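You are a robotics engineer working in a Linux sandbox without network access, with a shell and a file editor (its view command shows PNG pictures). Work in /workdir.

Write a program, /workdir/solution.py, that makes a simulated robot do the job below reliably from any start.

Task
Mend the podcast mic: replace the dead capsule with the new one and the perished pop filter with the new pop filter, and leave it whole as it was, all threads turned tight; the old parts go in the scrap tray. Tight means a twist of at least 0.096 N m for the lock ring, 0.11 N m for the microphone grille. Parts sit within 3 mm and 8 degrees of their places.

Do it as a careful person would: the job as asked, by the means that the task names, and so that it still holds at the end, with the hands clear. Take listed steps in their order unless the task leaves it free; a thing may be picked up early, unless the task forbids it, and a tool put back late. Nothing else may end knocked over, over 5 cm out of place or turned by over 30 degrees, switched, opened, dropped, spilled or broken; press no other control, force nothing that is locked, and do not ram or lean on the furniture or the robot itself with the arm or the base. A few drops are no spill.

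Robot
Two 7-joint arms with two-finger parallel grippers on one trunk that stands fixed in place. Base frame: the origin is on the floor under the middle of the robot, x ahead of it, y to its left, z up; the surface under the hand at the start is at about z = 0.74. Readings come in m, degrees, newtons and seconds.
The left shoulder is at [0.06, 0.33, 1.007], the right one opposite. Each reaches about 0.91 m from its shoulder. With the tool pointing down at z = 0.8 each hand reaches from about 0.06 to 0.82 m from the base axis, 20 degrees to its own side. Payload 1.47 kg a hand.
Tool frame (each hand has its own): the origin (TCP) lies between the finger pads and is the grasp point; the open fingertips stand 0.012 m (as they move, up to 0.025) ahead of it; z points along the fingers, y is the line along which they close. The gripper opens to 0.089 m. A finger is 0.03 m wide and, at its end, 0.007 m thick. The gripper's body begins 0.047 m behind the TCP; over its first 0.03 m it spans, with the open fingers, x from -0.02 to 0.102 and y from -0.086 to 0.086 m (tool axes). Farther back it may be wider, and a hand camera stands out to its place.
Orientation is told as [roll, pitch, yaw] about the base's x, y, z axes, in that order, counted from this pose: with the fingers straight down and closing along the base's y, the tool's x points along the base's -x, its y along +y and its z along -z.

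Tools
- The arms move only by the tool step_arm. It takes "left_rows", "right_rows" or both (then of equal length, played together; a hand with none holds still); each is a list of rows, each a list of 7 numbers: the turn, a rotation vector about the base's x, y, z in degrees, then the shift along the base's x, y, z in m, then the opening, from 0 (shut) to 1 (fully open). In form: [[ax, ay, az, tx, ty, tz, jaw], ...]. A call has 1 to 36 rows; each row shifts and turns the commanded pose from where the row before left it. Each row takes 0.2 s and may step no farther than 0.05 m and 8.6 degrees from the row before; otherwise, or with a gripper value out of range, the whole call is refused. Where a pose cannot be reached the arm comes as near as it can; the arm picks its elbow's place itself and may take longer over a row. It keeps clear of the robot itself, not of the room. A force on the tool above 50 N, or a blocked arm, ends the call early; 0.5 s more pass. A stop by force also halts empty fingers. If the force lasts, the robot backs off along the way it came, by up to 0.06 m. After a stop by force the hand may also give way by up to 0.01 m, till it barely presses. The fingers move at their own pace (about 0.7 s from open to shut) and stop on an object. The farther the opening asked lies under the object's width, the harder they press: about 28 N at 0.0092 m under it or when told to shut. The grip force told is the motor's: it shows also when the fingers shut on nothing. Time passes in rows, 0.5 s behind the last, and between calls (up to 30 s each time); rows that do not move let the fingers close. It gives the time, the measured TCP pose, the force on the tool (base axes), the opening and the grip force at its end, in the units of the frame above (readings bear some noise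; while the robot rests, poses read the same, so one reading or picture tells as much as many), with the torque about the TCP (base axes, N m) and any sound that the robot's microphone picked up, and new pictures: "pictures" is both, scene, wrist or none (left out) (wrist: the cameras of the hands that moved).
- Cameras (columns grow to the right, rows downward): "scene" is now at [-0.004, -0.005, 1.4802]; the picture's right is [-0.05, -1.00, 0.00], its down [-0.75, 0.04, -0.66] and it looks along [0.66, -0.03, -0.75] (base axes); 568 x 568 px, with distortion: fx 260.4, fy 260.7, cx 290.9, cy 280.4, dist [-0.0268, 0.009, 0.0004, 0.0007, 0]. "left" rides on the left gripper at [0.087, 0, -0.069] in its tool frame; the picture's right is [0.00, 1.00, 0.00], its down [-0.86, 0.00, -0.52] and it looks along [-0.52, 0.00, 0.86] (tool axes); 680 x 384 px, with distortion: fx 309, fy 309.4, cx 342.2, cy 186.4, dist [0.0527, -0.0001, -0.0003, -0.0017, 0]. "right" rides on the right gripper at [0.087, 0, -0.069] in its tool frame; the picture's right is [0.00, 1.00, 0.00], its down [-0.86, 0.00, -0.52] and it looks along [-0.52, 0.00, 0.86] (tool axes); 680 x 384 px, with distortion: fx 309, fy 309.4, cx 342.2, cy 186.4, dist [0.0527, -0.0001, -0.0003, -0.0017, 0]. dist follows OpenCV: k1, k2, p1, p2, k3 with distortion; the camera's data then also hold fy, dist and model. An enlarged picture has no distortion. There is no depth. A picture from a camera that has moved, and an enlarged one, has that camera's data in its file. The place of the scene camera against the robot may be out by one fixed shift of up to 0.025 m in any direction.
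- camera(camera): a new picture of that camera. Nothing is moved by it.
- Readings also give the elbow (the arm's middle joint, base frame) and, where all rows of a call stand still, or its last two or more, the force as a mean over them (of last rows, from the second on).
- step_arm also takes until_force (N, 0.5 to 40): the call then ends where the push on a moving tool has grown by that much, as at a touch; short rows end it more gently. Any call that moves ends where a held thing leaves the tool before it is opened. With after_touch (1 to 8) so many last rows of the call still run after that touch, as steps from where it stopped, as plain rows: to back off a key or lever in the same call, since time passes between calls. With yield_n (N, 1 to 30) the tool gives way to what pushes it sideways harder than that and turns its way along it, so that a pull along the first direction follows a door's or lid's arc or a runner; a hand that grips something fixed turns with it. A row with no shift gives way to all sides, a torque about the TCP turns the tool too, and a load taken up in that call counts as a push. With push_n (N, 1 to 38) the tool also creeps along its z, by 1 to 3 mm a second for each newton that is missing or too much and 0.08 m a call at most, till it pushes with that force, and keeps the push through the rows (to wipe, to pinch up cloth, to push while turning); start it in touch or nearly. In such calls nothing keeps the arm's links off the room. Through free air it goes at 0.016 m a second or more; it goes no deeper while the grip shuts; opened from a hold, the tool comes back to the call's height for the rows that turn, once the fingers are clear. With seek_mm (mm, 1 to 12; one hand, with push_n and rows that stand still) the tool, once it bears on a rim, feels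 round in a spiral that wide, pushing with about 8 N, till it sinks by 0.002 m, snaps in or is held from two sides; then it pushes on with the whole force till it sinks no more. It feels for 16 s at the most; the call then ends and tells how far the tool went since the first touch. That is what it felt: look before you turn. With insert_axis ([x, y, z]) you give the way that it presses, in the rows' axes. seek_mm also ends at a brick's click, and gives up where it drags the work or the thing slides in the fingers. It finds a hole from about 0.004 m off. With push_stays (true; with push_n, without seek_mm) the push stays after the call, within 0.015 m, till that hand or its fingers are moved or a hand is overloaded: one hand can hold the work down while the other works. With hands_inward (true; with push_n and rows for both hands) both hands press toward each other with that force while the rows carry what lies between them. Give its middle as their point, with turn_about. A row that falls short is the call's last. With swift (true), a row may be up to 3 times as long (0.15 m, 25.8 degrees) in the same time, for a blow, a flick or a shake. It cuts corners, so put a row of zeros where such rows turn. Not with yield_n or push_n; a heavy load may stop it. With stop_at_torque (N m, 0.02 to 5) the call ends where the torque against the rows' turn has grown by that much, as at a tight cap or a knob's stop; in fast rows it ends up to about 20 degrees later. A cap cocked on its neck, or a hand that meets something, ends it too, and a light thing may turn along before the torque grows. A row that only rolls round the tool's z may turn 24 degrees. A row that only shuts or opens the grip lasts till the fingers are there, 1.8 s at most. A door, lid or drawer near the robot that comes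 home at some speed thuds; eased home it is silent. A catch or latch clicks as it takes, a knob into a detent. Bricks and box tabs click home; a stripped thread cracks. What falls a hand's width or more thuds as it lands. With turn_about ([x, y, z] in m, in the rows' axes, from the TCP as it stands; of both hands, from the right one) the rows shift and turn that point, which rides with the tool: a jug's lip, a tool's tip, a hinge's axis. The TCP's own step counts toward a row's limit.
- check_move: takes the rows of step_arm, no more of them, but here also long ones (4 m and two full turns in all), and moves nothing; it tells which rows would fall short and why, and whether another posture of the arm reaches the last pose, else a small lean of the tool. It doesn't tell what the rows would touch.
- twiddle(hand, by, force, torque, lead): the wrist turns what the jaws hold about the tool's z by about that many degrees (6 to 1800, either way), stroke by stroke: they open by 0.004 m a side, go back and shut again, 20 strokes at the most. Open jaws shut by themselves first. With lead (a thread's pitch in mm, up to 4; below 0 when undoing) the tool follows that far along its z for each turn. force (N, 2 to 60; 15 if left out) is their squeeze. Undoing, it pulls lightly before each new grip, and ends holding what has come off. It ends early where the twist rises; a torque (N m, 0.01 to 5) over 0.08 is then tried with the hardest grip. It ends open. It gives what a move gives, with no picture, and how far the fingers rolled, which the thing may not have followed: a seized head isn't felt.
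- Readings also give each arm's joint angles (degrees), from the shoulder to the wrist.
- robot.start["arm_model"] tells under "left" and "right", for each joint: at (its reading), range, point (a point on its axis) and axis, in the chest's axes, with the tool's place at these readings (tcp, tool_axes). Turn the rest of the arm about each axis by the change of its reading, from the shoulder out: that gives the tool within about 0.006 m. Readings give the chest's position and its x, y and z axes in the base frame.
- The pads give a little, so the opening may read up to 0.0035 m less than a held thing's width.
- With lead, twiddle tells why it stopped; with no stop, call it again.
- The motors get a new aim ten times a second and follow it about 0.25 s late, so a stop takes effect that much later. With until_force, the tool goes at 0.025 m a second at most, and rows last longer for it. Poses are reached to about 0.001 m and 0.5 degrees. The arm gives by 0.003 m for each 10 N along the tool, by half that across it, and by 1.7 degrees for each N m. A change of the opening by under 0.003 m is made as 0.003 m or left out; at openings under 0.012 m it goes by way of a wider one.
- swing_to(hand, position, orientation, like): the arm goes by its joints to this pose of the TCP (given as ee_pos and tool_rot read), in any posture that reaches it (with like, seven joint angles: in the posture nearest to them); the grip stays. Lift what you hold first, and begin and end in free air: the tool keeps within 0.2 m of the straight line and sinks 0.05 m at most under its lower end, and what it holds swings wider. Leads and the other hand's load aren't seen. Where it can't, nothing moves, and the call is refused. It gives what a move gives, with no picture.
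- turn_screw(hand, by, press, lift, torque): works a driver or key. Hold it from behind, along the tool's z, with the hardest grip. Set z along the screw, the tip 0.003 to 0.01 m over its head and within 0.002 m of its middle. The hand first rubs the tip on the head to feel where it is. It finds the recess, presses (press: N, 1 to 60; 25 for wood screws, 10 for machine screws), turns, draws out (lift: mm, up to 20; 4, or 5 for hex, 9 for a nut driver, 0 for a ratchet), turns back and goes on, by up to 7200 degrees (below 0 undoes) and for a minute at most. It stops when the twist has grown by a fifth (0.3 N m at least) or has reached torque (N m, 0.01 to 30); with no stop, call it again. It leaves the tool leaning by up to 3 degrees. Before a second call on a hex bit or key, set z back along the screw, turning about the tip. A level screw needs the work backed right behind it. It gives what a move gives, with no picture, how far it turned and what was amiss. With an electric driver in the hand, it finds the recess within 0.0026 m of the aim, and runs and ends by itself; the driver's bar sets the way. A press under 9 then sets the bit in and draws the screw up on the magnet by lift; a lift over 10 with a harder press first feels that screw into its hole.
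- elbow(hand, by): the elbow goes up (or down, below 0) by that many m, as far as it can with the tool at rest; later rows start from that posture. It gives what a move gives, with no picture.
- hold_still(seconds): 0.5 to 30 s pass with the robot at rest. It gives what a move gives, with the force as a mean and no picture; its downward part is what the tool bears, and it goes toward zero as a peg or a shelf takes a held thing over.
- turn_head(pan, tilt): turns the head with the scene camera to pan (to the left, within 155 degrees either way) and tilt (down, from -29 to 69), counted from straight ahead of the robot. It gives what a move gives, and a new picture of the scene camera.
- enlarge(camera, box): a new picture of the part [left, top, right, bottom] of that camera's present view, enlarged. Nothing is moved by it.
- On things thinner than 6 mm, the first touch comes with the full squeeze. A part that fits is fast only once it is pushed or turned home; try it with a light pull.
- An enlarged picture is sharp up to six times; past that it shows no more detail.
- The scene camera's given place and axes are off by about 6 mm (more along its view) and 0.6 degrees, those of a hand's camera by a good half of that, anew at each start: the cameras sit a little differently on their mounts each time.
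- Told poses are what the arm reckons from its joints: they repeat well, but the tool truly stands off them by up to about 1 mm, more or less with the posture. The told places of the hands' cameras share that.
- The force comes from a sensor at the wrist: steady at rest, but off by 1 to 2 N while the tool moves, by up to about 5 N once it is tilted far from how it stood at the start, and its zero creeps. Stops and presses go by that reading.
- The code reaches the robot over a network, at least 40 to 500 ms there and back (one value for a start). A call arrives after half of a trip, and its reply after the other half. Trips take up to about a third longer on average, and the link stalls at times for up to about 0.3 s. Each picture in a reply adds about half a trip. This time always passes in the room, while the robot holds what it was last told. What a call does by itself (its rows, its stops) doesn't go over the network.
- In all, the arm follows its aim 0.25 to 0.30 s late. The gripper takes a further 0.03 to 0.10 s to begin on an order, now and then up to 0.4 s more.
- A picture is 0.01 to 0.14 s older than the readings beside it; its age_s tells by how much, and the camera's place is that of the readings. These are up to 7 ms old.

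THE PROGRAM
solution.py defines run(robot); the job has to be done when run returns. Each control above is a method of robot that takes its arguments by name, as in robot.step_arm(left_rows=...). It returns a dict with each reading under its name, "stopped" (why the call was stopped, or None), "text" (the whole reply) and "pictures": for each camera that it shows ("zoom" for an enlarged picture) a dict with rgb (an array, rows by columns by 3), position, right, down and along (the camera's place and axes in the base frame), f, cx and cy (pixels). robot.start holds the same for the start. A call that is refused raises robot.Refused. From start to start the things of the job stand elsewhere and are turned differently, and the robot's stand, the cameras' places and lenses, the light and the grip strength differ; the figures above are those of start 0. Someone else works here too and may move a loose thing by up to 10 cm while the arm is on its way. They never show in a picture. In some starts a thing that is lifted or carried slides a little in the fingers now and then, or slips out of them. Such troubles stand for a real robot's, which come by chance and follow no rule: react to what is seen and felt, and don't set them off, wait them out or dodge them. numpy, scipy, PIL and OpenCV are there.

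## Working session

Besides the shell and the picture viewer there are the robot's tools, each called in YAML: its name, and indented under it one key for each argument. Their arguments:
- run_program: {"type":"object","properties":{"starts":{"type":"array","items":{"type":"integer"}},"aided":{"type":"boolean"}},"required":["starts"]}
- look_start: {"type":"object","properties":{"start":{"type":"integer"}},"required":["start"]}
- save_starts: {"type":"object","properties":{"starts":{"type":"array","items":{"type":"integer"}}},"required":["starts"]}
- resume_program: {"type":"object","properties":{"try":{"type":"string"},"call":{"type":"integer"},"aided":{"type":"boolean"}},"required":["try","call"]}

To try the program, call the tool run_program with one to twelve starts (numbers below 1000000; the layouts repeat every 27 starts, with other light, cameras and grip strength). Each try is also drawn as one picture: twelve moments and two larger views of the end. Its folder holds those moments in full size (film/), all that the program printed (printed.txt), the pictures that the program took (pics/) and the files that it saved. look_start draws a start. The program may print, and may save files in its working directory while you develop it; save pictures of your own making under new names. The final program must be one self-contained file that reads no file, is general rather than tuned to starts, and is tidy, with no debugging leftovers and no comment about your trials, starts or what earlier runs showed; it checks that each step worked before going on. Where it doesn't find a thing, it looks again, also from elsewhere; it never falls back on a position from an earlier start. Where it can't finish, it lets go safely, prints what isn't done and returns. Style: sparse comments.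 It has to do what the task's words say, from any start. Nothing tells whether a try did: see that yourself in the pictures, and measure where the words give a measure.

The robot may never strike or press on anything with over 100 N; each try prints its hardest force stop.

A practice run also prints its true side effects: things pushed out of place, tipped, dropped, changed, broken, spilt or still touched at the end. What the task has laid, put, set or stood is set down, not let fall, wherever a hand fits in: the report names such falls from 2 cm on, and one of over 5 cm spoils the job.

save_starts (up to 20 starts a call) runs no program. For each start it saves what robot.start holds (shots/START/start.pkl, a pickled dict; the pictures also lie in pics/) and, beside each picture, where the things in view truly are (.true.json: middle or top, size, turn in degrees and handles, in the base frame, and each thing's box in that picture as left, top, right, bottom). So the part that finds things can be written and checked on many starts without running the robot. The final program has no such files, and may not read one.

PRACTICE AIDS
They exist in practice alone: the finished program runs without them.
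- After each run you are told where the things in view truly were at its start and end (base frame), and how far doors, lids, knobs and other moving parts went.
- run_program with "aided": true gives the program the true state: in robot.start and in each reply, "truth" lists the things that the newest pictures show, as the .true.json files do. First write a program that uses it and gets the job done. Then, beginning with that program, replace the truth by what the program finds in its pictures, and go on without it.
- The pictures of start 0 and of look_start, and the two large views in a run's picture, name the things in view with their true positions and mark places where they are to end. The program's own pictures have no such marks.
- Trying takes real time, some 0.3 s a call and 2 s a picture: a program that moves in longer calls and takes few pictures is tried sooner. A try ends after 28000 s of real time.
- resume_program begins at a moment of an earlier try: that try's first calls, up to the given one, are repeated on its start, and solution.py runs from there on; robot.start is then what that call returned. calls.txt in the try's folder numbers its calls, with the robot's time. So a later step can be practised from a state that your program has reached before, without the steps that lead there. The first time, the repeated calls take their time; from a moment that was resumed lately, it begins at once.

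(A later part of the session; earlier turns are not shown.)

```bash
cd /workdir/dev; cat p1_base.py shapes.py
```

```text
"""Mend the podcast mic: strip it, scrap the old capsule and pop filter, rebuild it with the new ones."""
from dataclasses import dataclass
from itertools import product

import cv2
import numpy as np
from scipy import ndimage
from scipy.optimize import least_squares
from scipy.spatial import ConvexHull
from scipy.spatial.transform import Rotation

TABLE = 0.74
BOARD = TABLE + 0.006
STAND_TOP = TABLE + 0.0112
TRAY_FLOOR, TRAY_RIM = TABLE + 0.004, TABLE + 0.025
FULL_OPENING = 0.089
SHOULDER = {"left": np.array([0.06, 0.33, 1.007]), "right": np.array([0.06, -0.33, 1.007])}
UP = np.array([0.0, 0.0, 1.0])
LEVEL = np.eye(3)[:2]
GRID_STEP = 0.003
GRID = np.stack(np.meshgrid(np.arange(0.27, 0.90, GRID_STEP), np.arange(-0.63, 0.63, GRID_STEP), indexing="ij"), -1)
BLACK = 12
TRAY_SIZE = np.array([0.15, 0.12])
TRAY_COLOUR = (1.1, 0.1, -0.65)
AHEAD, BACK = 25.0, -60.0  # the farthest the hand can lean close over the table


class Trouble(Exception):
    """A step that cannot be done."""


def norm(v):
    return float(np.linalg.norm(v))


def at(xy, z):
    return np.array([xy[0], xy[1], z], float)


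def heading(degrees):
    return np.array([np.cos(np.radians(degrees)), np.sin(np.radians(degrees)), 0.0])


def bearing(direction):
    return float(np.degrees(np.arctan2(direction[1], direction[0])))


def wrapped(degrees):
    return (degrees + 180.0) % 360.0 - 180.0


def tool_axes(yaw, lean=0.0, roll=0.0):
    """Fingers down, the camera behind them as seen along yaw; lean points them ahead."""
    return Rotation.from_euler("xyz", [roll, -lean, yaw], degrees=True).as_matrix() @ np.diag([-1.0, 1.0, -1.0])


def fingertip(gap):
    """How far the fingertips stand ahead of the TCP."""
    return np.sqrt(0.055**2 - (gap / 2 - 0.009) ** 2) - 0.030


def finger_points(gap, side):
    """Points round one finger, in the tool's axes."""
    tip = fingertip(gap)
    return np.array([(x, side * (gap / 2 + thickness), z)
                     for z in np.linspace(tip, -0.047, 6) for x in (-0.016, 0, 0.016)
                     for thickness in (0, 0.008 + 0.45 * (tip - z))])


def gripper_points(gap):
    """Points round the fingers, the gripper's body and the wrist, in the tool's axes."""
    body = [(x, y, z) for x in np.linspace(-0.02, 0.102, 6) for y in np.linspace(-0.086, 0.086, 9)
            for z in (-0.047, -0.077) if x < 0.03 or abs(y) < 0.05]
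    rings = [(0.05, -0.07), (0.05, -0.1), (0.05, -0.14), (0.05, -0.18), (0.06, -0.25), (0.12, -0.25)]
    wrist = [at(radius * heading(angle), z) for angle in range(0, 360, 20) for radius, z in rings]
    return np.vstack([finger_points(gap, -1), finger_points(gap, 1), body, wrist])


STAND = Shape((0, 0), (65.5, 0), (65.8, 9.9), (0, 14))
POST = Shape((0, 0), (14.5, 0), (14.5, 58), (0, 58))
NECK = Shape((0, 0), (14.5, 0), (23.6, 28), (0, 28))
HEAD = Shape((11, -9), (23.6, 0), (19.4, 0), (19.3, 6.8), (18.3, 8), (14, 8), (13.9, 23.6), (13, 24.3), (11, 24.1))
FOAM = Shape((0, 48), (23.5, 44), (23.5, 0), (27.4, 0), (28.8, 3.8), (28.9, 39.3), (26.4, 48.6), (21.6, 53), (12, 56),
             (0, 57))
GRILLE = Shape((0, 60), (19.8, 58), (19.8, 0), (23.2, 0), (23.2, 12), (22.8, 12.1), (22.8, 56), (21.3, 62), (17.5, 65),
               (8, 66.7), (0, 67), blur=0.001)
FILTER = Shape((0, 13), (14.1, 13), (14.1, 0), (17.9, 0), (18, 16.9), (16.8, 18), (0, 18))
LOCK = Shape((14.6, 0), (17.3, 0), (17.5, 20.4), (16.6, 21.2), (11.1, 21.1), (11.2, 17.9), (14.6, 17.9))
DAMPER = Shape((10.9, 0), (13.7, 0), (13.8, 8.4), (13.1, 9), (10.9, 9))
CAP = Shape((0, 7.5), (10.7, 7.5), (10.7, 0), (13.4, 0), (13.5, 9.5), (12.3, 10.6), (0, 10.6))
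CAPSULE = Shape((0, 0), (9.2, 0), (10.4, 1.2), (10.4, 14.2), (13.7, 14.2), (13.8, 16.3), (10.5, 16.6), (10.5, 36.3),
                (8.8, 37.7), (8.3, 37.7), (8.3, 37.6), (0, 37.6), lying=99)
FRAME = (STAND, TABLE), (POST, TABLE), (NECK, 0.798), (HEAD, 0.826)  # with the heights of their undersides


@dataclass(eq=False)
class Part:
    name: str
    shape: Shape
    colour: tuple      # log of red by green, of blue by green and of brightness, less the mat's
    seat: float        # height of its underside on the mic
    hold: float        # how far above its underside the TCP grips it
    width: float       # where it is gripped
    squeeze: float     # the opening asked for
    pitch: float = 0.0
    body: Body = None  # where it was last seen, when off the mic
    near: tuple = None  # where to look first, when it has gone missing
    upset: bool = False  # whether it may have fallen over

    @property
    def soft(self):
        return self.shape in (FOAM, FILTER)

    @property
    def wide(self):
        return 2 * self.shape.radius + 0.016

    def surplus(self, body, yaw):
        """By how much it is wider between the fingers than when they hold it by its sides."""
        endwise = abs(body.axis @ heading(yaw + 90)) > 0.7
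        return (self.shape.height - self.width - 0.002 * self.soft) * endwise

    def grip(self, body, yaw, lean, aside=0.0):
        """Where the TCP goes to grip it as it rests; a tipped part so that the fingers allow tipping it on."""
        surplus = self.surplus(body, yaw)
        lowest = body.bottom + 0.001 - (finger_points(self.width + surplus, 1) @ tool_axes(yaw, lean)[2]).min()
        touch, z, behind = body.middle, lowest, 0.014
        if body.posture == "upright":
            z, behind = body.foot[2] + self.hold, 0.02
        elif body.posture == "lying":
            touch = body.middle if surplus else body.foot + (self.hold - 0.012) * body.axis
            z, behind = body.middle[2] + 0.008, 0.028
        return at(touch + (aside - behind * np.sin(np.radians(lean))) * heading(yaw), max(lowest, z))


def parts():
    return (Part("foam windshield", FOAM, (0.33, -1.1, -0.25), 0.846, 0.028, 0.0554, 0.0554),
            Part("grille", GRILLE, (0.08, 0.05, -0.2), 0.826, 0.047, 0.045, 0.039, pitch=0.001),
            Part("perished pop filter", FILTER, (0.3, -0.28, -0.5), 0.865, 0.029, 0.035, 0.0346),
            Part("resonator cap", CAP, (0.09, 0.03, 0.35), 0.8663, 0.0262, 0.0265, 0.021),
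            Part("lock ring", LOCK, (0.08, 0.04, -0.35), 0.844, 0.0265, 0.034, 0.028, pitch=0.00125),
            Part("damping ring", DAMPER, (-0.5, -0.39, -0.6), 0.8526, 0.0265, 0.0273, 0.022),
            Part("dead capsule", CAPSULE, (0.13, 0.03, -0.85), 0.836, 0.044, 0.0208, 0.014),
            Part("new capsule", CAPSULE, (0.47, -1.0, -0.7), 0.836, 0.044, 0.0208, 0.014),
            Part("new pop filter", FILTER, (-0.36, 0.45, -0.5), 0.865, 0.029, 0.035, 0.0346))
```

```bash
cd /workdir/dev; cat p2_vision.py
```

```text
class Shape:
    """A round body, given by its cross-section: (radius, height) in mm, anticlockwise."""

    CELL = 0.00025

    def __init__(self, *corners, blur=0.0002, lying=90):
        self.corners = np.array(corners, float) / 1000
        self.radius, self.height = self.corners.max(0)
        self.blur, self.lying = blur, lying
        sides = np.roll(self.corners, -1, 0) - self.corners
        self.normals = sides[:, ::-1] * [1, -1] / np.linalg.norm(sides, axis=1, keepdims=True)
        section = np.zeros((int(self.height / self.CELL) + 4, int(self.radius / self.CELL) + 4), np.uint8)
        cv2.fillPoly(section, [np.round(self.corners / self.CELL).astype(np.int32) + [0, 1]], 1)
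        self.section = cv2.erode(section, np.ones((3, 3), np.uint8)) > 0

    def holds(self, points):
        """Which points, given in the body's own axes, lie inside it."""
        rows, columns = self.section.shape
        r = np.round(np.hypot(points[..., 0], points[..., 1]) / self.CELL).astype(int)
        z = np.round(points[..., 2] / self.CELL).astype(int) + 1
        return self.section[np.clip(z, 0, rows - 1), np.minimum(r, columns - 1)]

    def edges(self, eye, spacing):
        """Points and tangents of the rims and outlines that face the eye."""
        points, tangents = [], []
        distance, facing = np.hypot(*eye[:2]), np.arctan2(eye[1], eye[0])
        for i, (r, z) in enumerate(self.corners):
            before, after = self.normals[i - 1], self.normals[i]
            r2, z2 = self.corners[(i + 1) % len(self.corners)]
            if r > 0:
                angles = np.arange(0, 2 * np.pi, spacing / r)
                seen = [n[0] * (distance * np.cos(angles - facing) - r) + n[1] * (eye[2] - z) > 0
                        for n in (before, after)]
                crease = before @ after < (0.8 if max(abs(before[0]), abs(after[0])) > 0.97 else 0.5)
                angles = angles[seen[0] | seen[1] if crease else seen[0] ^ seen[1]]
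                points += [(r * np.cos(a), r * np.sin(a), z) for a in angles]
                tangents += [(-np.sin(a), np.cos(a), 0) for a in angles]
            grazing = (r - after[1] * (eye[2] - z) / after[0]) / distance if after[0] > 0.05 else 2
            if abs(grazing) < 1 and r + r2 > 0:
                count = int(np.hypot(r2 - r, z2 - z) / spacing + 0.5)
                for a in facing + np.arccos(grazing) * np.array([1, -1]):
                    first, last = at(r * heading(np.degrees(a)), z), at(r2 * heading(np.degrees(a)), z2)
                    points += [first + (k + 0.5) / count * (last - first) for k in range(count)]
                    tangents += [(last - first) / norm(last - first)] * count
        return np.array(points), np.array(tangents)


@dataclass
class Body:
    """A shape at a place: the middle of its underside and the direction of its axis."""
    shape: Shape
    foot: np.ndarray
    axis: np.ndarray = None

    def __post_init__(self):
        self.axis = UP if self.axis is None else self.axis / norm(self.axis)
        across = np.cross(self.axis, [0.6, 0.8, 0.0] if abs(self.axis[2]) > 0.3 else UP)
        across /= norm(across)
        self.axes = np.column_stack([across, np.cross(self.axis, across), self.axis])

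    @property
    def middle(self):
        return self.foot + self.axis * self.shape.height / 2

    @property
    def tilt(self):
        return float(np.degrees(np.arccos(np.clip(self.axis[2], -1, 1))))

    @property
    def bottom(self):
        return self.skin()[:, 2].min()

    @property
    def on_stand(self):
        return abs(self.bottom - STAND_TOP) < 0.001

    @property
    def posture(self):
        return "upright" if self.tilt < 45 else "lying" if self.tilt < 135 else "flipped"

    @property
    def swivel(self):
        """The axes about which it can be turned as it rests, and look different."""
        return [UP] if self.posture == "lying" else []

    def holds(self, points):
        return self.shape.holds((points - self.foot) @ self.axes)

    def distance(self, points):
        """From the nearest of the points to the cylinder round it."""
        x, y, z = ((points - self.middle) @ self.axes).T
        beyond = np.maximum([np.hypot(x, y) - self.shape.radius, np.abs(z) - self.shape.height / 2], 0)
        return float(np.hypot(*beyond).min())

    def skin(self, grown=0.0, shares=(0.0,)):
        """Points all round it: on its rims, or at these shares of the way from each rim to the next."""
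        corners, angles = self.shape.corners, np.linspace(0, 2 * np.pi, 16, endpoint=False)
        sides = np.roll(corners, -1, 0) - corners
        wide = (np.linalg.norm(sides, axis=1) > 0.0025) | (shares == (0.0,))
        r, z = np.concatenate([(corners + s * sides + grown * self.shape.normals)[wide] for s in shares]).T
        local = np.stack([np.outer(r, np.cos(angles)), np.outer(r, np.sin(angles)), np.outer(z, np.ones(16))], -1)
        return self.foot + local.reshape(-1, 3) @ self.axes.T

    def shifted(self, shift):
        return Body(self.shape, self.foot + shift, self.axis)


def at_rest(shape, xy, level, axis=UP):
    """A body with its middle over xy, in the posture of rest that is nearest to this axis."""
    tilt = np.radians(min((0, shape.lying, 180), key=lambda tilt: abs(np.cos(np.radians(tilt)) - axis[2])))
    body = Body(shape, np.zeros(3), np.sin(tilt) * heading(bearing(axis)) + np.cos(tilt) * UP)
    return body.shifted(at(xy[:2] - body.middle[:2], level - body.bottom))


class View:
    """A hand camera's picture, freed of distortion, with the camera's corrected place."""

    def __init__(self, picture, tcp, tool, gap, mount, correction):
        self.tcp, self.tool, self.gap, self.mount = tcp, tool, gap, mount
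        self.focal = np.array([picture["f"], picture.get("fy", picture["f"])])
        self.centre = np.array([picture["cx"], picture["cy"]])
        self.rgb = np.ascontiguousarray(picture["rgb"])
        if picture.get("dist") is not None:
            lens = np.array([[self.focal[0], 0, self.centre[0]], [0, self.focal[1], self.centre[1]], [0, 0, 1]])
            maps = cv2.initUndistortRectifyMap(lens, np.array(picture["dist"], float), None, lens,
                                               self.rgb.shape[1::-1], cv2.CV_32FC1)
            self.rgb = cv2.remap(self.rgb, *maps, cv2.INTER_LINEAR, borderMode=cv2.BORDER_REPLICATE)
        self.log = np.log(self.rgb.astype(np.float32) + BLACK)
        red, green, blue = np.moveaxis(cv2.GaussianBlur(self.log, (0, 0), 1.0), -1, 0)
        fine, coarse = (cv2.GaussianBlur(self.log.mean(2), (0, 0), sigma) for sigma in (0.7, 3))
        grain = cv2.GaussianBlur(np.abs(fine - coarse), (0, 0), 6)
        self.colours = np.dstack([red - green, blue - green, (red + green + blue) / 3, grain])
        self.slopes = {}
        self.correct(correction)

    def correct(self, correction):
        place, axes = self.mount
        self.eye = self.tcp + self.tool @ (place + correction[:3])
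        self.axes = self.tool @ Rotation.from_rotvec([*correction[3:5], 0]).as_matrix() @ axes

    def project(self, points):
        local = (points - self.eye) @ self.axes
        return local[..., :2] / np.maximum(local[..., 2:], 1e-3) * self.focal + self.centre

    def scale(self, point):
        """Pixels per metre at a point."""
        return self.focal[0] / max((point - self.eye) @ self.axes[:, 2], 1e-3)

    def inside(self, pixels, margin=3):
        return np.all((pixels >= margin) & (pixels < np.array(self.rgb.shape[1::-1]) - margin), -1)

    def sample(self, points, hiding=()):
        """Colour and grain at the points; not a number where the fingers or these bodies are in front."""
        hidden = np.zeros(self.rgb.shape[:2], np.uint8)
        fingers = [self.tcp + finger_points(self.gap, side) @ self.tool.T for side in (-1, 1)]
        for skin in fingers + [body.skin(0.003) for body in hiding]:
            skin = skin[(skin - self.eye) @ self.axes[:, 2] > 0.02]
            if len(skin) > 2:
                cv2.fillConvexPoly(hidden, cv2.convexHull(self.project(skin).astype(np.int32)), 1)
        pixels = np.round(self.project(points))
        inside = self.inside(pixels)
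        column, row = np.moveaxis(pixels * inside[..., None], -1, 0).astype(int)
        seen = inside & (cv2.dilate(hidden, np.ones((7, 7), np.uint8))[row, column] == 0)
        return np.where(seen[..., None], self.colours[row, column], np.nan)

    def colours_of(self, body, others=()):
        """Samples of its walls and outer faces; the middle of an end may be of another stuff."""
        points = body.skin(0.0002, (0.25, 0.5, 0.75))
        points = points[np.linalg.norm(np.cross(points - body.foot, body.axis), axis=1) > body.shape.radius / 2]
        colours = self.sample(points[self.clear(points, [body, *others])])
        return colours[~np.isnan(colours[:, 0])]

    def in_fingers(self, points):
        x, y, z = np.moveaxis((points - self.tcp) @ self.tool, -1, 0)
        behind_tip = fingertip(self.gap) + 0.001 - z
        outside = np.abs(y) - self.gap / 2
        return ((behind_tip > 0) & (np.abs(x) < 0.0165 + 0.03 * (behind_tip > 0.055))
                & (outside > -0.0006) & (outside < 0.009 + 0.45 * behind_tip))

    def clear(self, points, bodies):
        """Which points are hidden neither by the bodies nor by the fingers."""
        rays = self.eye - points
        lengths = np.linalg.norm(rays, axis=1, keepdims=True)
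        steps = np.r_[np.arange(0.0005, 0.02, 0.0007), np.arange(0.02, lengths.max() - 0.05, 0.0025)]
        way = points[:, None] + (rays / lengths)[:, None] * steps[:, None]
        hidden = self.in_fingers(way)
        for body in bodies:
            if body.distance(way[::8, ::4].reshape(-1, 3)) < 0.015:
                hidden |= body.holds(way)
        return ~hidden.any(1) & self.inside(self.project(points))

    def edges(self, body, others=()):
        """The body's visible edge points, and their normals in the picture."""
        points, tangents = body.shape.edges((self.eye - body.foot) @ body.axes, body.shape.radius / 14)
        points, tangents = body.foot + points @ body.axes.T, tangents @ body.axes.T
        seen = self.clear(points, [body, *others])
        along = self.project(points[seen] + tangents[seen] * 1e-4) - self.project(points[seen])
        return points[seen], along[:, ::-1] * [1, -1] / (np.linalg.norm(along, axis=1, keepdims=True) + 1e-12)

    def slope(self, sigma, meshed):
        """The picture's colour gradients at one sharpness; for meshed things also those of its grain."""
        if (sigma, meshed) not in self.slopes:
            brightness = self.log.mean(2, keepdims=True)
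            layers = [0.7 * brightness, 1.5 * (self.log - brightness)]
            if meshed:
                layers.append(3 * np.abs(brightness - cv2.GaussianBlur(brightness, (0, 0), sigma)[..., None]))
            smooth = cv2.GaussianBlur(np.concatenate(layers, 2), (0, 0), sigma)
            down, right = np.gradient(smooth * 2.5 * sigma, axis=(0, 1))
            products = [right * right, 2 * right * down, down * down]
            self.slopes[sigma, meshed] = np.dstack([p.sum(2) for p in products])
        return self.slopes[sigma, meshed]

    def contrast(self, body, pixels, normals, blur=0.0):
        """How strong an edge with these normals is at these pixels (edge points by places)."""
        sigma = max(1.0, round(2 * max(blur, body.shape.blur) * self.scale(body.middle)) / 2)
        slope = self.slope(sigma, body.shape.blur > 0.0005)
        found = cv2.remap(slope, *np.moveaxis(pixels.astype(np.float32), -1, 0), cv2.INTER_LINEAR)
        nx, ny = normals.T[..., None]
        return np.sqrt(np.maximum(found[..., 0] * nx * nx + found[..., 1] * nx * ny + found[..., 2] * ny * ny, 0))

    def match(self, body, others, reach):
        """For each edge point, the nearest clear edge of the picture across it."""
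        points, normals = self.edges(body, others)
        if len(points) < 12:
            return points[:0], normals[:0], np.zeros(0), np.zeros(0)
        scale = self.scale(body.middle)
        count = int(max(reach * scale, 2.5) * 2) + 1
        offsets = np.arange(-count, count + 1) / 2
        pixels = self.project(points)
        strength = self.contrast(body, pixels[:, None] + normals[:, None] * offsets[:, None], normals)
        left, middle, right = strength[:, :-2], strength[:, 1:-1], strength[:, 2:]
        nearness = np.exp(-2 * (offsets[1:-1] / offsets[-1]) ** 2)
        peaks = np.sqrt(middle) * nearness * ((middle > left) & (middle >= right))
        best = np.arange(len(points)), peaks.argmax(1)
        bend = np.minimum(left[best] - 2 * middle[best] + right[best], -1e-6)
        offset = offsets[1:-1][best[1]] + np.clip((left[best] - right[best]) / bend / 4, -0.25, 0.25)
        weight = np.clip((middle[best] - 0.02) / 0.1, 0, 1) * (peaks[best] > 0)
        return points, normals, (pixels * normals).sum(1) + offset, weight

    def misfit(self, points, normals, target):
        """Distances from the matched edges, in metres at the points."""
        depth = (points - self.eye) @ self.axes[:, 2]
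        return ((self.project(points) * normals).sum(1) - target) * depth / self.focal[0]

    def search(self, body, ways, reach, others=(), count=1):
        """The places, shifted along the ways, where the body's edges fall best on the picture's."""
        points, normals = self.edges(body, others)
        if len(points) < 12:
            return [body]
        half = int(min(reach / 0.0005, 10 if len(ways) > 2 else 25))
        steps = np.linspace(-reach, reach, 2 * half + 1)
        shifts = np.stack(np.meshgrid(*[steps] * len(ways)), -1).reshape(-1, len(ways)) @ np.array(ways)
        strength = self.contrast(body, self.project(points[:, None] + shifts), normals, 0.35 * reach / half)
        score = np.minimum(strength, 0.25).mean(0)
        found = []
        while len(found) < count and score.max() > 0:
            best = shifts[score.argmax()]
            found.append(body.shifted(best))
            score[np.linalg.norm(shifts - best, axis=1) < max(0.003, 3 * reach / half)] = 0
        return found or [body]

    def locate(self, body, ways, reach, others=(), also=(), tilts=(), count=3):
        """The best fit within reach along the ways; it may also shift along `also` and tilt."""
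        guesses = [body] + self.search(body, ways, reach, others, count)
        fits = [self.fit(guess, [*ways, *also], tilts, others) for guess in guesses]
        return max(fits, key=lambda fit: fit[1] - 2 * norm(fit[0].foot - body.foot))

    def evidence(self, body, others=(), blur=0.0):
        """How much the picture's edges stand out along the body's own, less what chance would give."""
        points, normals = self.edges(body, others)
        if len(points) < 12:
            return -np.inf
        blur = max(blur, body.shape.blur)
        step = max(1.0, blur * self.scale(body.middle))
        offsets = step * (np.array([[-5], [0], [5]]) + [-1, 0, 1]).reshape(-1, 1)
        strength = self.contrast(body, self.project(points)[:, None] + normals[:, None] * offsets, normals, blur)
        before, on, after = strength.reshape(-1, 3, 3).max(2).T
        beside = np.sqrt(before * after)
        return (np.mean((on - beside) / (on + beside + 0.03)) - 0.1) * len(points) ** 0.5

    def recognise(self, body, reach, others=()):
        """In which posture of rest, and where within reach, a body of this shape explains the picture best."""
        axes = [UP, -UP] + [heading(angle) for angle in range(0, 360, 12)]
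        found = [self.search(at_rest(body.shape, body.middle, body.bottom, axis), LEVEL, reach, others, 2)
                 for axis in axes]
        lying = sorted(sum(found[2:], []), key=lambda b: -self.evidence(b, others, 0.0008))
        trials = found[0] + found[1] * (body.shape is not DAMPER) + lying[:6]
        fits = [self.fit(b, LEVEL, b.swivel, others) for b in trials]
        return max(fits, key=lambda fit: self.evidence(fit[0], others) + 0.2 * (fit[0].posture == "upright"))

    def fit(self, body, ways=(), tilts=(), others=()):
        """Refine a body's place along the ways and about the tilt axes; gives it and the share of edges found."""
        ways, tilts = np.reshape(ways, (-1, 3)), np.reshape(tilts, (-1, 3))
        for reach in (0.002, 0.0012, 0.0007):
            points, normals, target, weight = self.match(body, others, max(reach, 1.5 * body.shape.blur))
            if weight.sum() < 8:
                return body, 0.0

            def moved(p, what):
                turn = Rotation.from_rotvec(p[len(ways):] @ tilts / body.shape.radius / 1000)
                return body.middle + turn.apply(what - body.middle) + p[:len(ways)] @ ways / 1000

            def residuals(p):
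                return np.r_[self.misfit(moved(p, points), normals, target) * weight * 1000, 0.03 * p]

            p = least_squares(residuals, np.zeros(len(ways) + len(tilts)), loss="cauchy", f_scale=reach * 300).x
            near = np.exp(-(self.misfit(moved(p, points), normals, target) / (0.0004 + body.shape.blur)) ** 2)
            foot = moved(p, body.foot)
            body = Body(body.shape, foot, moved(p, body.foot + body.axis) - foot)
        return body, float(np.mean(near * np.minimum(2 * weight, 1)))


def calibrate(views, bodies, correction):
    """The camera's mounting error (shift, and tilt against the tool's z) and the bodies' places anew."""
    for reach in (0.003, 0.002, 0.001, 0.0007):
        matches = []
        for view in views:
            view.correct(correction)
            for i, body in enumerate(bodies):
                others = [b for b in bodies if b is not body] + [Body(s, at(body.foot, z)) for s, z in FRAME[1:3]]
                matches.append((view, i, *view.match(body, others, reach)))

        def residuals(p):
            shifts = p[5:].reshape(-1, 2)
            found = [p[:3] / 50, p[3:5] / 15, p[5:] / 1000]
            for view, i, points, normals, target, weight in matches:
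                view.correct(p[:5] / 1000)
                found.append(view.misfit(points + at(shifts[i] / 1000, 0), normals, target) * weight * 1000)
            return np.concatenate(found)

        first = np.r_[correction * 1000, np.zeros(2 * len(bodies))]
        solution = least_squares(residuals, first, loss="cauchy", f_scale=reach * 300)
        correction, shifts = solution.x[:5] / 1000, solution.x[5:].reshape(-1, 2) / 1000
        bodies = [Body(b.shape, b.foot + at(shift, 0)) for b, shift in zip(bodies, shifts)]
    return correction, bodies


def likeness(colours, wanted):
    """0 to 1: how like the wanted colour these are. Both count from the mat's colour."""
    hue = np.array(wanted[:2])
    along = colours[..., :2] @ hue / (hue @ hue)
    aside = np.linalg.norm(colours[..., :2] - along[..., None] * hue, axis=-1) / (0.05 + 0.2 * norm(hue))
    paler = np.maximum(1 - along, (along - 1) / 2) / 0.45
    return np.nan_to_num(np.exp(-(aside**2 + paler**2 + ((colours[..., 2] - wanted[2]) / 0.7) ** 2) ** 2 / 2))


def same_hue(colour, mat, wanted):
    """Whether a colour as sampled, be it in deep shade, is the wanted one."""
    shade = (1 - BLACK / np.exp(mat[2])) / max(0.35, 1 - BLACK / np.exp(colour[2]))
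    hue, wanted = shade * colour[:2] - mat[:2], np.array(wanted[:2])
    along = hue @ wanted / (wanted @ wanted)
    near = min(norm(hue - wanted), norm(colour[:2] - mat[:2] - wanted)) < 0.22
    return near or 0.25 < along < 2.5 and along * norm(wanted) > 0.82 * norm(hue)


def is_mat(colours):
    return (np.abs(colours[..., 0]) < 0.08) & (np.abs(colours[..., 1]) < 0.14) & (np.abs(colours[..., 2] + 0.2) < 0.8)


def is_shade(colours):
    return (np.abs(colours[..., 0]) < 0.2) & (np.abs(colours[..., 1]) < 0.2) & (colours[..., 2] < -0.7)


def mat_colour(views):
    """The commonest colour in the middle of the table."""
    colours = np.vstack([view.sample(grid_at(TABLE)[80:150:2, 60:-60:2]).reshape(-1, 4) for view in views])
    colours = colours[~np.isnan(colours[:, 0])]
    if len(colours) < 200:
        raise Trouble("the table is not in view")
    trials = colours[::len(colours) // 100]
    alike = np.all(np.abs(colours - trials[:, None]) < [0.04, 0.06, 0.4, 1], -1)
    return np.median(colours[alike[alike.sum(1).argmax()]], 0) * [1, 1, 1, 0]


def grid_at(z):
    return np.dstack([GRID, np.full(GRID.shape[:2], z)])


def away_from(point):
    """How far each cell of the grid lies from a point."""
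    return np.linalg.norm(GRID - point[:2], axis=-1)


def cells(points):
    """The indices of the grid's cells under these points."""
    indices = np.round((points[:, :2] - GRID[0, 0]) / GRID_STEP).astype(int)
    return tuple(np.clip(indices, 0, np.array(GRID.shape[:2]) - 1).T)


def spots(view, mat, part, z, hiding=()):
    """Places on the level z that stand out in the part's colour and size, as (score, xy), best first."""
    like = likeness(view.sample(grid_at(z), hiding) - mat, part.colour).astype(np.float32)
    size = part.shape.radius / GRID_STEP
    score = cv2.GaussianBlur(like, (0, 0), 0.6 * size) - 1.3 * cv2.GaussianBlur(like, (0, 0), 2.5 * size)
    peaks = (score == ndimage.maximum_filter(score, int(3 * size))) & (score > 0.1)
    return sorted(zip(score[peaks], GRID[peaks]), key=lambda spot: -spot[0])


def on_its_level(view, mat, body, quality, others):
    """A fit anew: on the mat or on the board, by the colour round the body and by which of them fits better."""
    if body.on_stand:
        return body, quality
    radius = 0.005 + np.linalg.norm((body.skin() - body.middle)[:, :2], axis=1).max()
    ring = np.array([at(body.middle, body.bottom) + radius * heading(a) for a in range(0, 360, 15)])
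    warmth = view.sample(ring, [body])[:, 0] - mat[0]
    wood = np.sum(warmth > 0.2) / max(1, np.isfinite(warmth).sum())
    ray, fits = body.middle - view.eye, []
    for level, share in ((TABLE, 1 - wood), (BOARD, wood)):
        if abs(level - body.bottom) < 0.003:
            fits.append((quality + 0.15 * share, body, quality))
        elif share > 0.1:
            fit = view.fit(body.shifted(ray * (level - body.bottom) / ray[2]), LEVEL, body.swivel, others)
            fits.append((fit[1] + 0.15 * share, *fit))
    return max(fits, key=lambda fit: fit[0])[1:]


@dataclass
class Tray:
    middle: np.ndarray
    long_side: np.ndarray
    doubt: float  # grows with the misfit and the slant of the view

    def inside(self, xy):
        """How far inside its rim."""
        sides = np.array([self.long_side, [-self.long_side[1], self.long_side[0]]])
        return (TRAY_SIZE / 2 - np.abs((xy - self.middle) @ sides.T)).min(-1)

    def outdates(self, other):
        """Whether this sighting is the better one, or shows that the tray was moved."""
        moved = norm(self.middle - other.middle)
        return self.doubt < other.doubt + 0.6 * (moved - 0.01) * (0.01 < moved < 0.14)


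def tray_in(view, mat, hiding=()):
    """The scrap tray, a red oblong with mat all round it; or None."""
    colours = view.sample(grid_at(TABLE + 0.018), hiding) - mat
    labels, count = ndimage.label(ndimage.binary_opening(likeness(colours, TRAY_COLOUR) > 0.2, iterations=2))
    found = []
    for label in range(1, count + 1):
        red = GRID[labels == label].astype(np.float32)
        middle, sides, angle = cv2.minAreaRect(red)
        misfit = norm(np.sort(sides)[::-1] - TRAY_SIZE) + 0.03 * (1 - len(red) * GRID_STEP**2 / np.prod(TRAY_SIZE))
        slant = norm(view.eye[:2] - middle) / (view.eye[2] - TABLE)
        tray = Tray(np.array(middle), heading(angle + 90 * (sides[1] > sides[0]))[:2], misfit + 0.015 * slant)
        around = colours[(np.abs(tray.inside(GRID) + 0.022) < 0.008) & ~np.isnan(colours[..., 0])]
        if tray.doubt < 0.06 and np.sum(is_mat(around) | is_shade(around)) > 0.7 * len(around):
            found.append(tray)
    return min(found, key=lambda tray: tray.doubt, default=None)
```

```bash
cd /workdir; ls runs | tail -8; ls runs/070*/ | head; cat dev/debug.py | head -80
```

```text
066_start19
067_start19
068_start20
068_start21
068_start22
068_start23
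069_start23
070_start23
calls.txt
data.pkl
film
film.png
log.txt
pics
printed.txt
solution.py
states.pkl


# ---- debug layer ----
import pickle as _pickle, sys as _sys, time as _time, traceback as _tb, builtins as _b
class Spy:
    def __init__(s, robot):
        s.r = robot; s.start = robot.start; s.Refused = robot.Refused; s.truth = {}; s.now = {}; s.data = []; s.n = 0
        s.log = open('log.txt', 'w'); s.t = 0; s.last = robot.start; s.up('start', {}, robot.start); s.cpu = _time.process_time()
    def note(s, *a):
        s.log.write('# ' + ' '.join(str(np.round(x, 4).tolist()) if isinstance(x, (np.ndarray, float)) else str(x) for x in a) + '\n'); s.log.flush()
    def where(s):
        f = _sys._getframe(2); names = []
        while f:
            if f.f_code.co_name not in ('<lambda>', 'call', 'run', '_run', '<module>', 'play', 'up') and 'solution' in f.f_code.co_filename: names.append(f.f_code.co_name)
            f = f.f_back
        return '<'.join(names[:6])
    def up(s, name, k, r):
        t = r.get('truth')
        if t is not None:
            s.now = {x['name']: x for x in (t['things'] if isinstance(t, dict) else t)}; s.truth.update(s.now)
        s.t = r.get('t', s.t); s.last = {**s.last, **{a: b for a, b in r.items() if a != 'pictures'}}
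        side = 'left' if 'left_rows' in k or k.get('hand') == 'left' or k.get('camera') == 'left' else 'right'
        d = ''
        for key, v in k.items():
            if key.endswith('_rows'):
                a = np.array(v); d += ' n%d turn%s shift%s jaw%.4f' % (len(a), np.round(a[:, :3].sum(0), 1).tolist(), np.round(a[:, 3:6].sum(0) * 1000, 1).tolist(), a[-1, 6] * 0.089)
            elif key not in ('hand', 'camera'): d += ' %s=%s' % (key, v)
        L = s.last; g = lambda n: L.get(side + '_' + n)
        line = '%d %.1f %s %s%s' % (s.n, s.t, name, side[0].upper(), d)
        if name not in ('camera', 'enlarge'):
            line += ' -> p%s r%s F%s M%s gap%s g%s j%s' % (g('ee_pos'), g('tool_rot'), g('ft_force'), g('moment'), g('finger_gap'), g('gripper_force'), [round(x) for x in g('joint angles')])
        if r.get('stopped'): line += ' STOP ' + str(r['stopped'])
        extra = {a: r[a] for a in r if a not in s.start and 'joints allow' not in a and 'mean' not in a and not any(w in a for w in ('taken', 'times'))}
        if extra and name != 'start': line += ' EXTRA ' + str(extra)
        for cam, p in (r.get('pictures') or {}).items():
            line += ' pic%d' % len(s.data)
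            s.data.append(dict(tag=s.where() + ' ' + cam, pic=p, truth=dict(s.now), all=dict(s.truth), side=side, pos=np.array(g('ee_pos')), rot=np.array(g('tool_rot')), gap=g('finger_gap'), t=s.t, call=s.n))
        s.log.write(line.replace(', ', ',') + ' @' + s.where() + '\n'); s.log.flush(); s.n += 1
        return r
    def __getattr__(s, n):
        def call(**k): return s.up(n, k, getattr(s.r, n)(**k))
        return call
    def save(s):
        for d in s.data:
            d['pic'] = {**d['pic'], 'rgb': cv2.imencode('.png', d['pic']['rgb'])[1]}
        _pickle.dump(s.data, open('data.pkl', 'wb'))
_view = Hand.view
def _hview(self, picture):
    self.robot.data[-1].update(mount=self.mount, correction=self.correction.copy(), mat=getattr(self, 'mat', None)); return _view(self, picture)
Hand.view = _hview
_run = run
def run(robot):
    global SPY
    SPY = Spy(robot)
    try:
        _run(SPY)
    except Exception:
        print(_tb.format_exc()[-1500:]); SPY.note(_tb.format_exc())
    print('t %.0f calls %d cpu %.0f' % (SPY.t, SPY.n, _time.process_time() - SPY.cpu)); SPY.save()
```

```bash
cd /workdir; grep -n -E "^#|pull_off|recover|set_down" runs/070*/log.txt | cut -c1-260 | head -70
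```

```text
4:# ==== STEP put_on new pop filter t 660.8 call 3
7:# MIC [0.652, 0.078] true [0.652, 0.078, 0.795] yaw -47.0 q0.95 d[-0.8, -0.6, 0.0] t0.0
9:# ONMIC new pop filter None err[-2.0, -0.0, -6.0] tilt15 q0.69 d[-0.0, -0.2, -6.3] t0.0 | col[-0.08, 0.13, -0.48, 0.04] n40 False
13:# SIGHT new pop filter False upright 0 [0.744, 0.066, 0.749] err[90.0, -12.0, -131.0] tilt15 q0.34 d[-16.8, -11.0, 0.0] t0.0 | REC lying q0.43 e2.5
26:# SIGHT new pop filter False upright 0 [0.756, 0.135, 0.749] err[102.0, 57.0, -131.0] tilt15 q0.39 d[-10.1, -14.9, 0.0] t0.0 | REC upright q0.39 e0.4
28:22 699.3 enlarge L box=[159,17,526,224] pic11 @zoom<go_over_mic<g<pull_off<take_off<put_on
29:# MIC [0.6527, 0.0779] true [0.652, 0.078, 0.795] yaw -47.0 q0.93 d[0.7, -0.1, 0.0] t0.0
30:23 702.1 step_arm L n8 turn[0.0,0.0,0.0] shift[0.7,-0.2,-30.9] jaw0.0520 until_force=6 -> p[0.6523,0.0784,0.8939] r[0.0,-0.1,-8.1] F[-0.3,0.0,-0.4] M[0.03,-0.06,0.0] gap0.0516 g0.0 j[9,40,20,75,-14,68,-158] @move<lower<pull_off<take_off<put_on<attempt
31:24 703.7 step_arm L n3 turn[0.0,0.0,0.0] shift[0.0,0.0,0.0] jaw0.0346 -> p[0.6524,0.0784,0.894] r[0.0,-0.1,-8.1] F[-0.2,0.0,-0.4] M[0.03,-0.04,0.0] gap0.0352 g1.3 j[9,40,20,75,-14,68,-158] @jaws<close_on<pull_off<take_off<put_on<attempt
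32:25 705.0 step_arm L n3 turn[0.0,0.0,0.0] shift[0.0,0.0,13.9] jaw0.0346 -> p[0.6525,0.0774,0.9081] r[-0.1,-0.1,-8.1] F[-0.1,-0.5,-0.5] M[0.1,-0.01,0.0] gap0.0352 g2.1 j[10,39,20,74,-14,70,-158] @move<pull_off<take_off<put_on<attempt<_attempt
33:26 706.1 step_arm L n2 turn[0.0,0.0,0.0] shift[0.0,0.0,15.0] jaw0.0346 -> p[0.6525,0.0777,0.9228] r[-0.1,-0.1,-8.1] F[-0.1,-0.4,-0.3] M[0.07,-0.03,0.0] gap0.0352 g1.3 j[10,39,20,72,-13,72,-158] @move<go<pull_off<take_off<put_on<attempt
34:27 706.1 enlarge L box=[173,153,518,349] pic12 @zoom<inspect<g<pull_off<take_off<put_on
35:# INSPECT new pop filter True held [0.0, -0.0, 25.7] err[-1.5, 0.7, -1.9] tilt15 q0.53 d[-0.3, 0.0, 8.3] t1.8 | col[-0.35, 0.46, -0.74, 0.03] n32 True
36:28 708.8 step_arm L n7 turn[0.0,0.0,16.2] shift[-97.7,102.1,-8.3] jaw0.0346 -> p[0.5548,0.1808,0.9141] r[-0.1,0.0,7.9] F[-0.1,-0.2,0.0] M[0.06,-0.02,0.0] gap0.0352 g1.0 j[-2,12,20,111,-5,57,-152] @move<go<fly<travel<set_down<park
37:29 708.8 camera L pic13 @look<set_down<park<g<take_off<put_on
38:30 708.8 enlarge L box=[169,157,522,357] pic14 @zoom<inspect<g<set_down<park<g
39:# !! inspect raised the new pop filter slipped out of the fingers
40:# !! park raised the new pop filter slipped out of the fingers
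41:31 710.9 step_arm L n1 turn[0.0,0.0,0.0] shift[0.0,0.0,0.0] jaw0.0472 -> p[0.555,0.1804,0.9141] r[0.0,0.0,8.3] F[-0.1,-0.3,-0.4] M[0.06,-0.03,-0.01] gap0.0472 g0.0 j[-2,13,20,111,-5,57,-151] EXTRA {'heard': 'thud'} @jaws<recover<attempt<_attempt<_attempt2<e
42:32 712.0 step_arm L n2 turn[0.1,0.0,-0.0] shift[0.0,0.0,-0.2] jaw0.0472 -> p[0.555,0.1804,0.9141] r[0.0,0.0,8.3] F[0.0,-0.4,-0.2] M[0.07,-0.02,0.01] gap0.0472 g0.1 j[-2,13,20,111,-5,57,-151] @move<recover<attempt<_attempt<_attempt2<exp
46:# MIC [0.652, 0.078] true [0.652, 0.078, 0.795] yaw -47.0 q0.60 d[-0.3, -0.0, -6.9] t2.1 | col[-0.0, 0.03, -0.57, 0.02] n37 False | q0.93 d[-0.7, 0.1, 0.0] t0.0
48:# ONMIC new pop filter None err[124.0, -91.0, 125.0] tilt0 q0.43 d[-0.1, -0.5, -1.4] t0.0
57:# SIGHT new pop filter True upright 0 [0.527, 0.1687, 0.749] err[-1.0, -0.3, 0.0] tilt0 q0.98 d[2.0, 3.7, 0.0] t0.0 | REC upright q0.98 e8.2 | col[-0.39, 0.45, -0.52, 0.04] n40 True
63:# SIGHT new pop filter True upright 0 [0.5281, 0.1684, 0.749] err[0.1, -0.6, 0.0] tilt0 q0.98 d[1.2, -0.2, 0.0] t0.0 | REC upright q0.98 e7.9 | col[-0.36, 0.46, -0.43, 0.02] n38 True
66:# SIGHT new pop filter True upright 0 [0.528, 0.1684, 0.749] err[-0.0, -0.6, 0.0] tilt0 q0.97 d[-0.2, -0.0, 0.0] t0.0
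72:# MIC [0.652, 0.0779] true [0.652, 0.078, 0.795] yaw -47.0 q0.95 d[0.0, -0.1, 0.0] t0.0
74:# INSPECT new pop filter True held [0.5, 0.0, 28.8] err[-0.1, -0.3, 0.3] tilt0 q0.82 d[-0.0, 0.0, 5.0] t0.4 | col[-0.36, 0.46, -0.83, 0.02] n33 True
80:# ONMIC new pop filter 0.0007 err[0.0, -0.1, 0.0] tilt0 q0.93 d[-0.1, -0.7, -2.3] t0.0 | col[-0.39, 0.46, -0.52, 0.02] n40 True
81:# ==== STEP put_on grille t 766.7 call 63
85:# SIGHT grille True upright 0 [0.7388, 0.189, 0.7735] err[0.8, -0.0, 0.5] tilt0 q0.70 d[0.1, -0.1, 0.0] t0.0 | REC upright q0.70 e7.9 | col[0.1, -0.0, -0.65, 0.23] n157 True
88:# SIGHT grille True upright 0 [0.7392, 0.1878, 0.7735] err[1.2, -1.2, 0.5] tilt0 q0.72 d[0.3, -1.2, 0.0] t0.0
94:# MIC [0.6522, 0.0779] true [0.652, 0.078, 0.795] yaw -47.0 q0.91 d[0.5, -0.0, 0.0] t0.0
96:# INSPECT grille True held [0.3, 0.0, 47.1] err[1.1, -0.2, 0.1] tilt0 q0.70 d[-0.7, 0.1, 8.7] t1.2
120:# SCREW grille None
124:# ONMIC grille 0.0017 err[0.2, -0.1, -0.5] tilt0 q0.80 d[0.7, 0.6, -1.3] t0.0 | col[0.1, -0.01, -0.47, 0.23] n160 True
125:# ==== STEP put_on foam windshield t 847.1 call 100
130:# SIGHT foam windshield True upright 0 [0.6424, 0.224, 0.7685] err[0.4, 0.0, 0.5] tilt0 q0.97 d[0.4, -0.3, 0.0] t0.0
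133:# SIGHT foam windshield True upright 0 [0.6421, 0.2237, 0.7685] err[0.1, -0.3, 0.5] tilt0 q0.98 d[-0.3, -0.4, 0.0] t0.0
139:# MIC [0.6523, 0.0779] true [0.652, 0.078, 0.795] yaw -47.0 q0.95 d[0.2, -0.0, 0.0] t0.0
141:# INSPECT foam windshield True held [-0.3, -0.0, 30.0] err[-0.0, -0.6, -0.6] tilt0 q0.72 d[0.6, -0.1, 6.3] t1.3 | col[0.34, -0.98, -0.71, 0.03] n76 True
148:# ONMIC foam windshield 0.0014 err[-0.7, -0.1, -0.5] tilt0 q0.80 d[-0.1, -0.8, -1.6] t0.0 | col[0.34, -1.14, -0.54, 0.02] n160 True
154:# ONMIC foam windshield 0.0012 err[-0.7, -0.1, -0.5] tilt0 q0.92 d[-0.1, -0.4, -1.8] t0.0 | col[0.34, -1.15, -0.46, 0.02] n160 True
```

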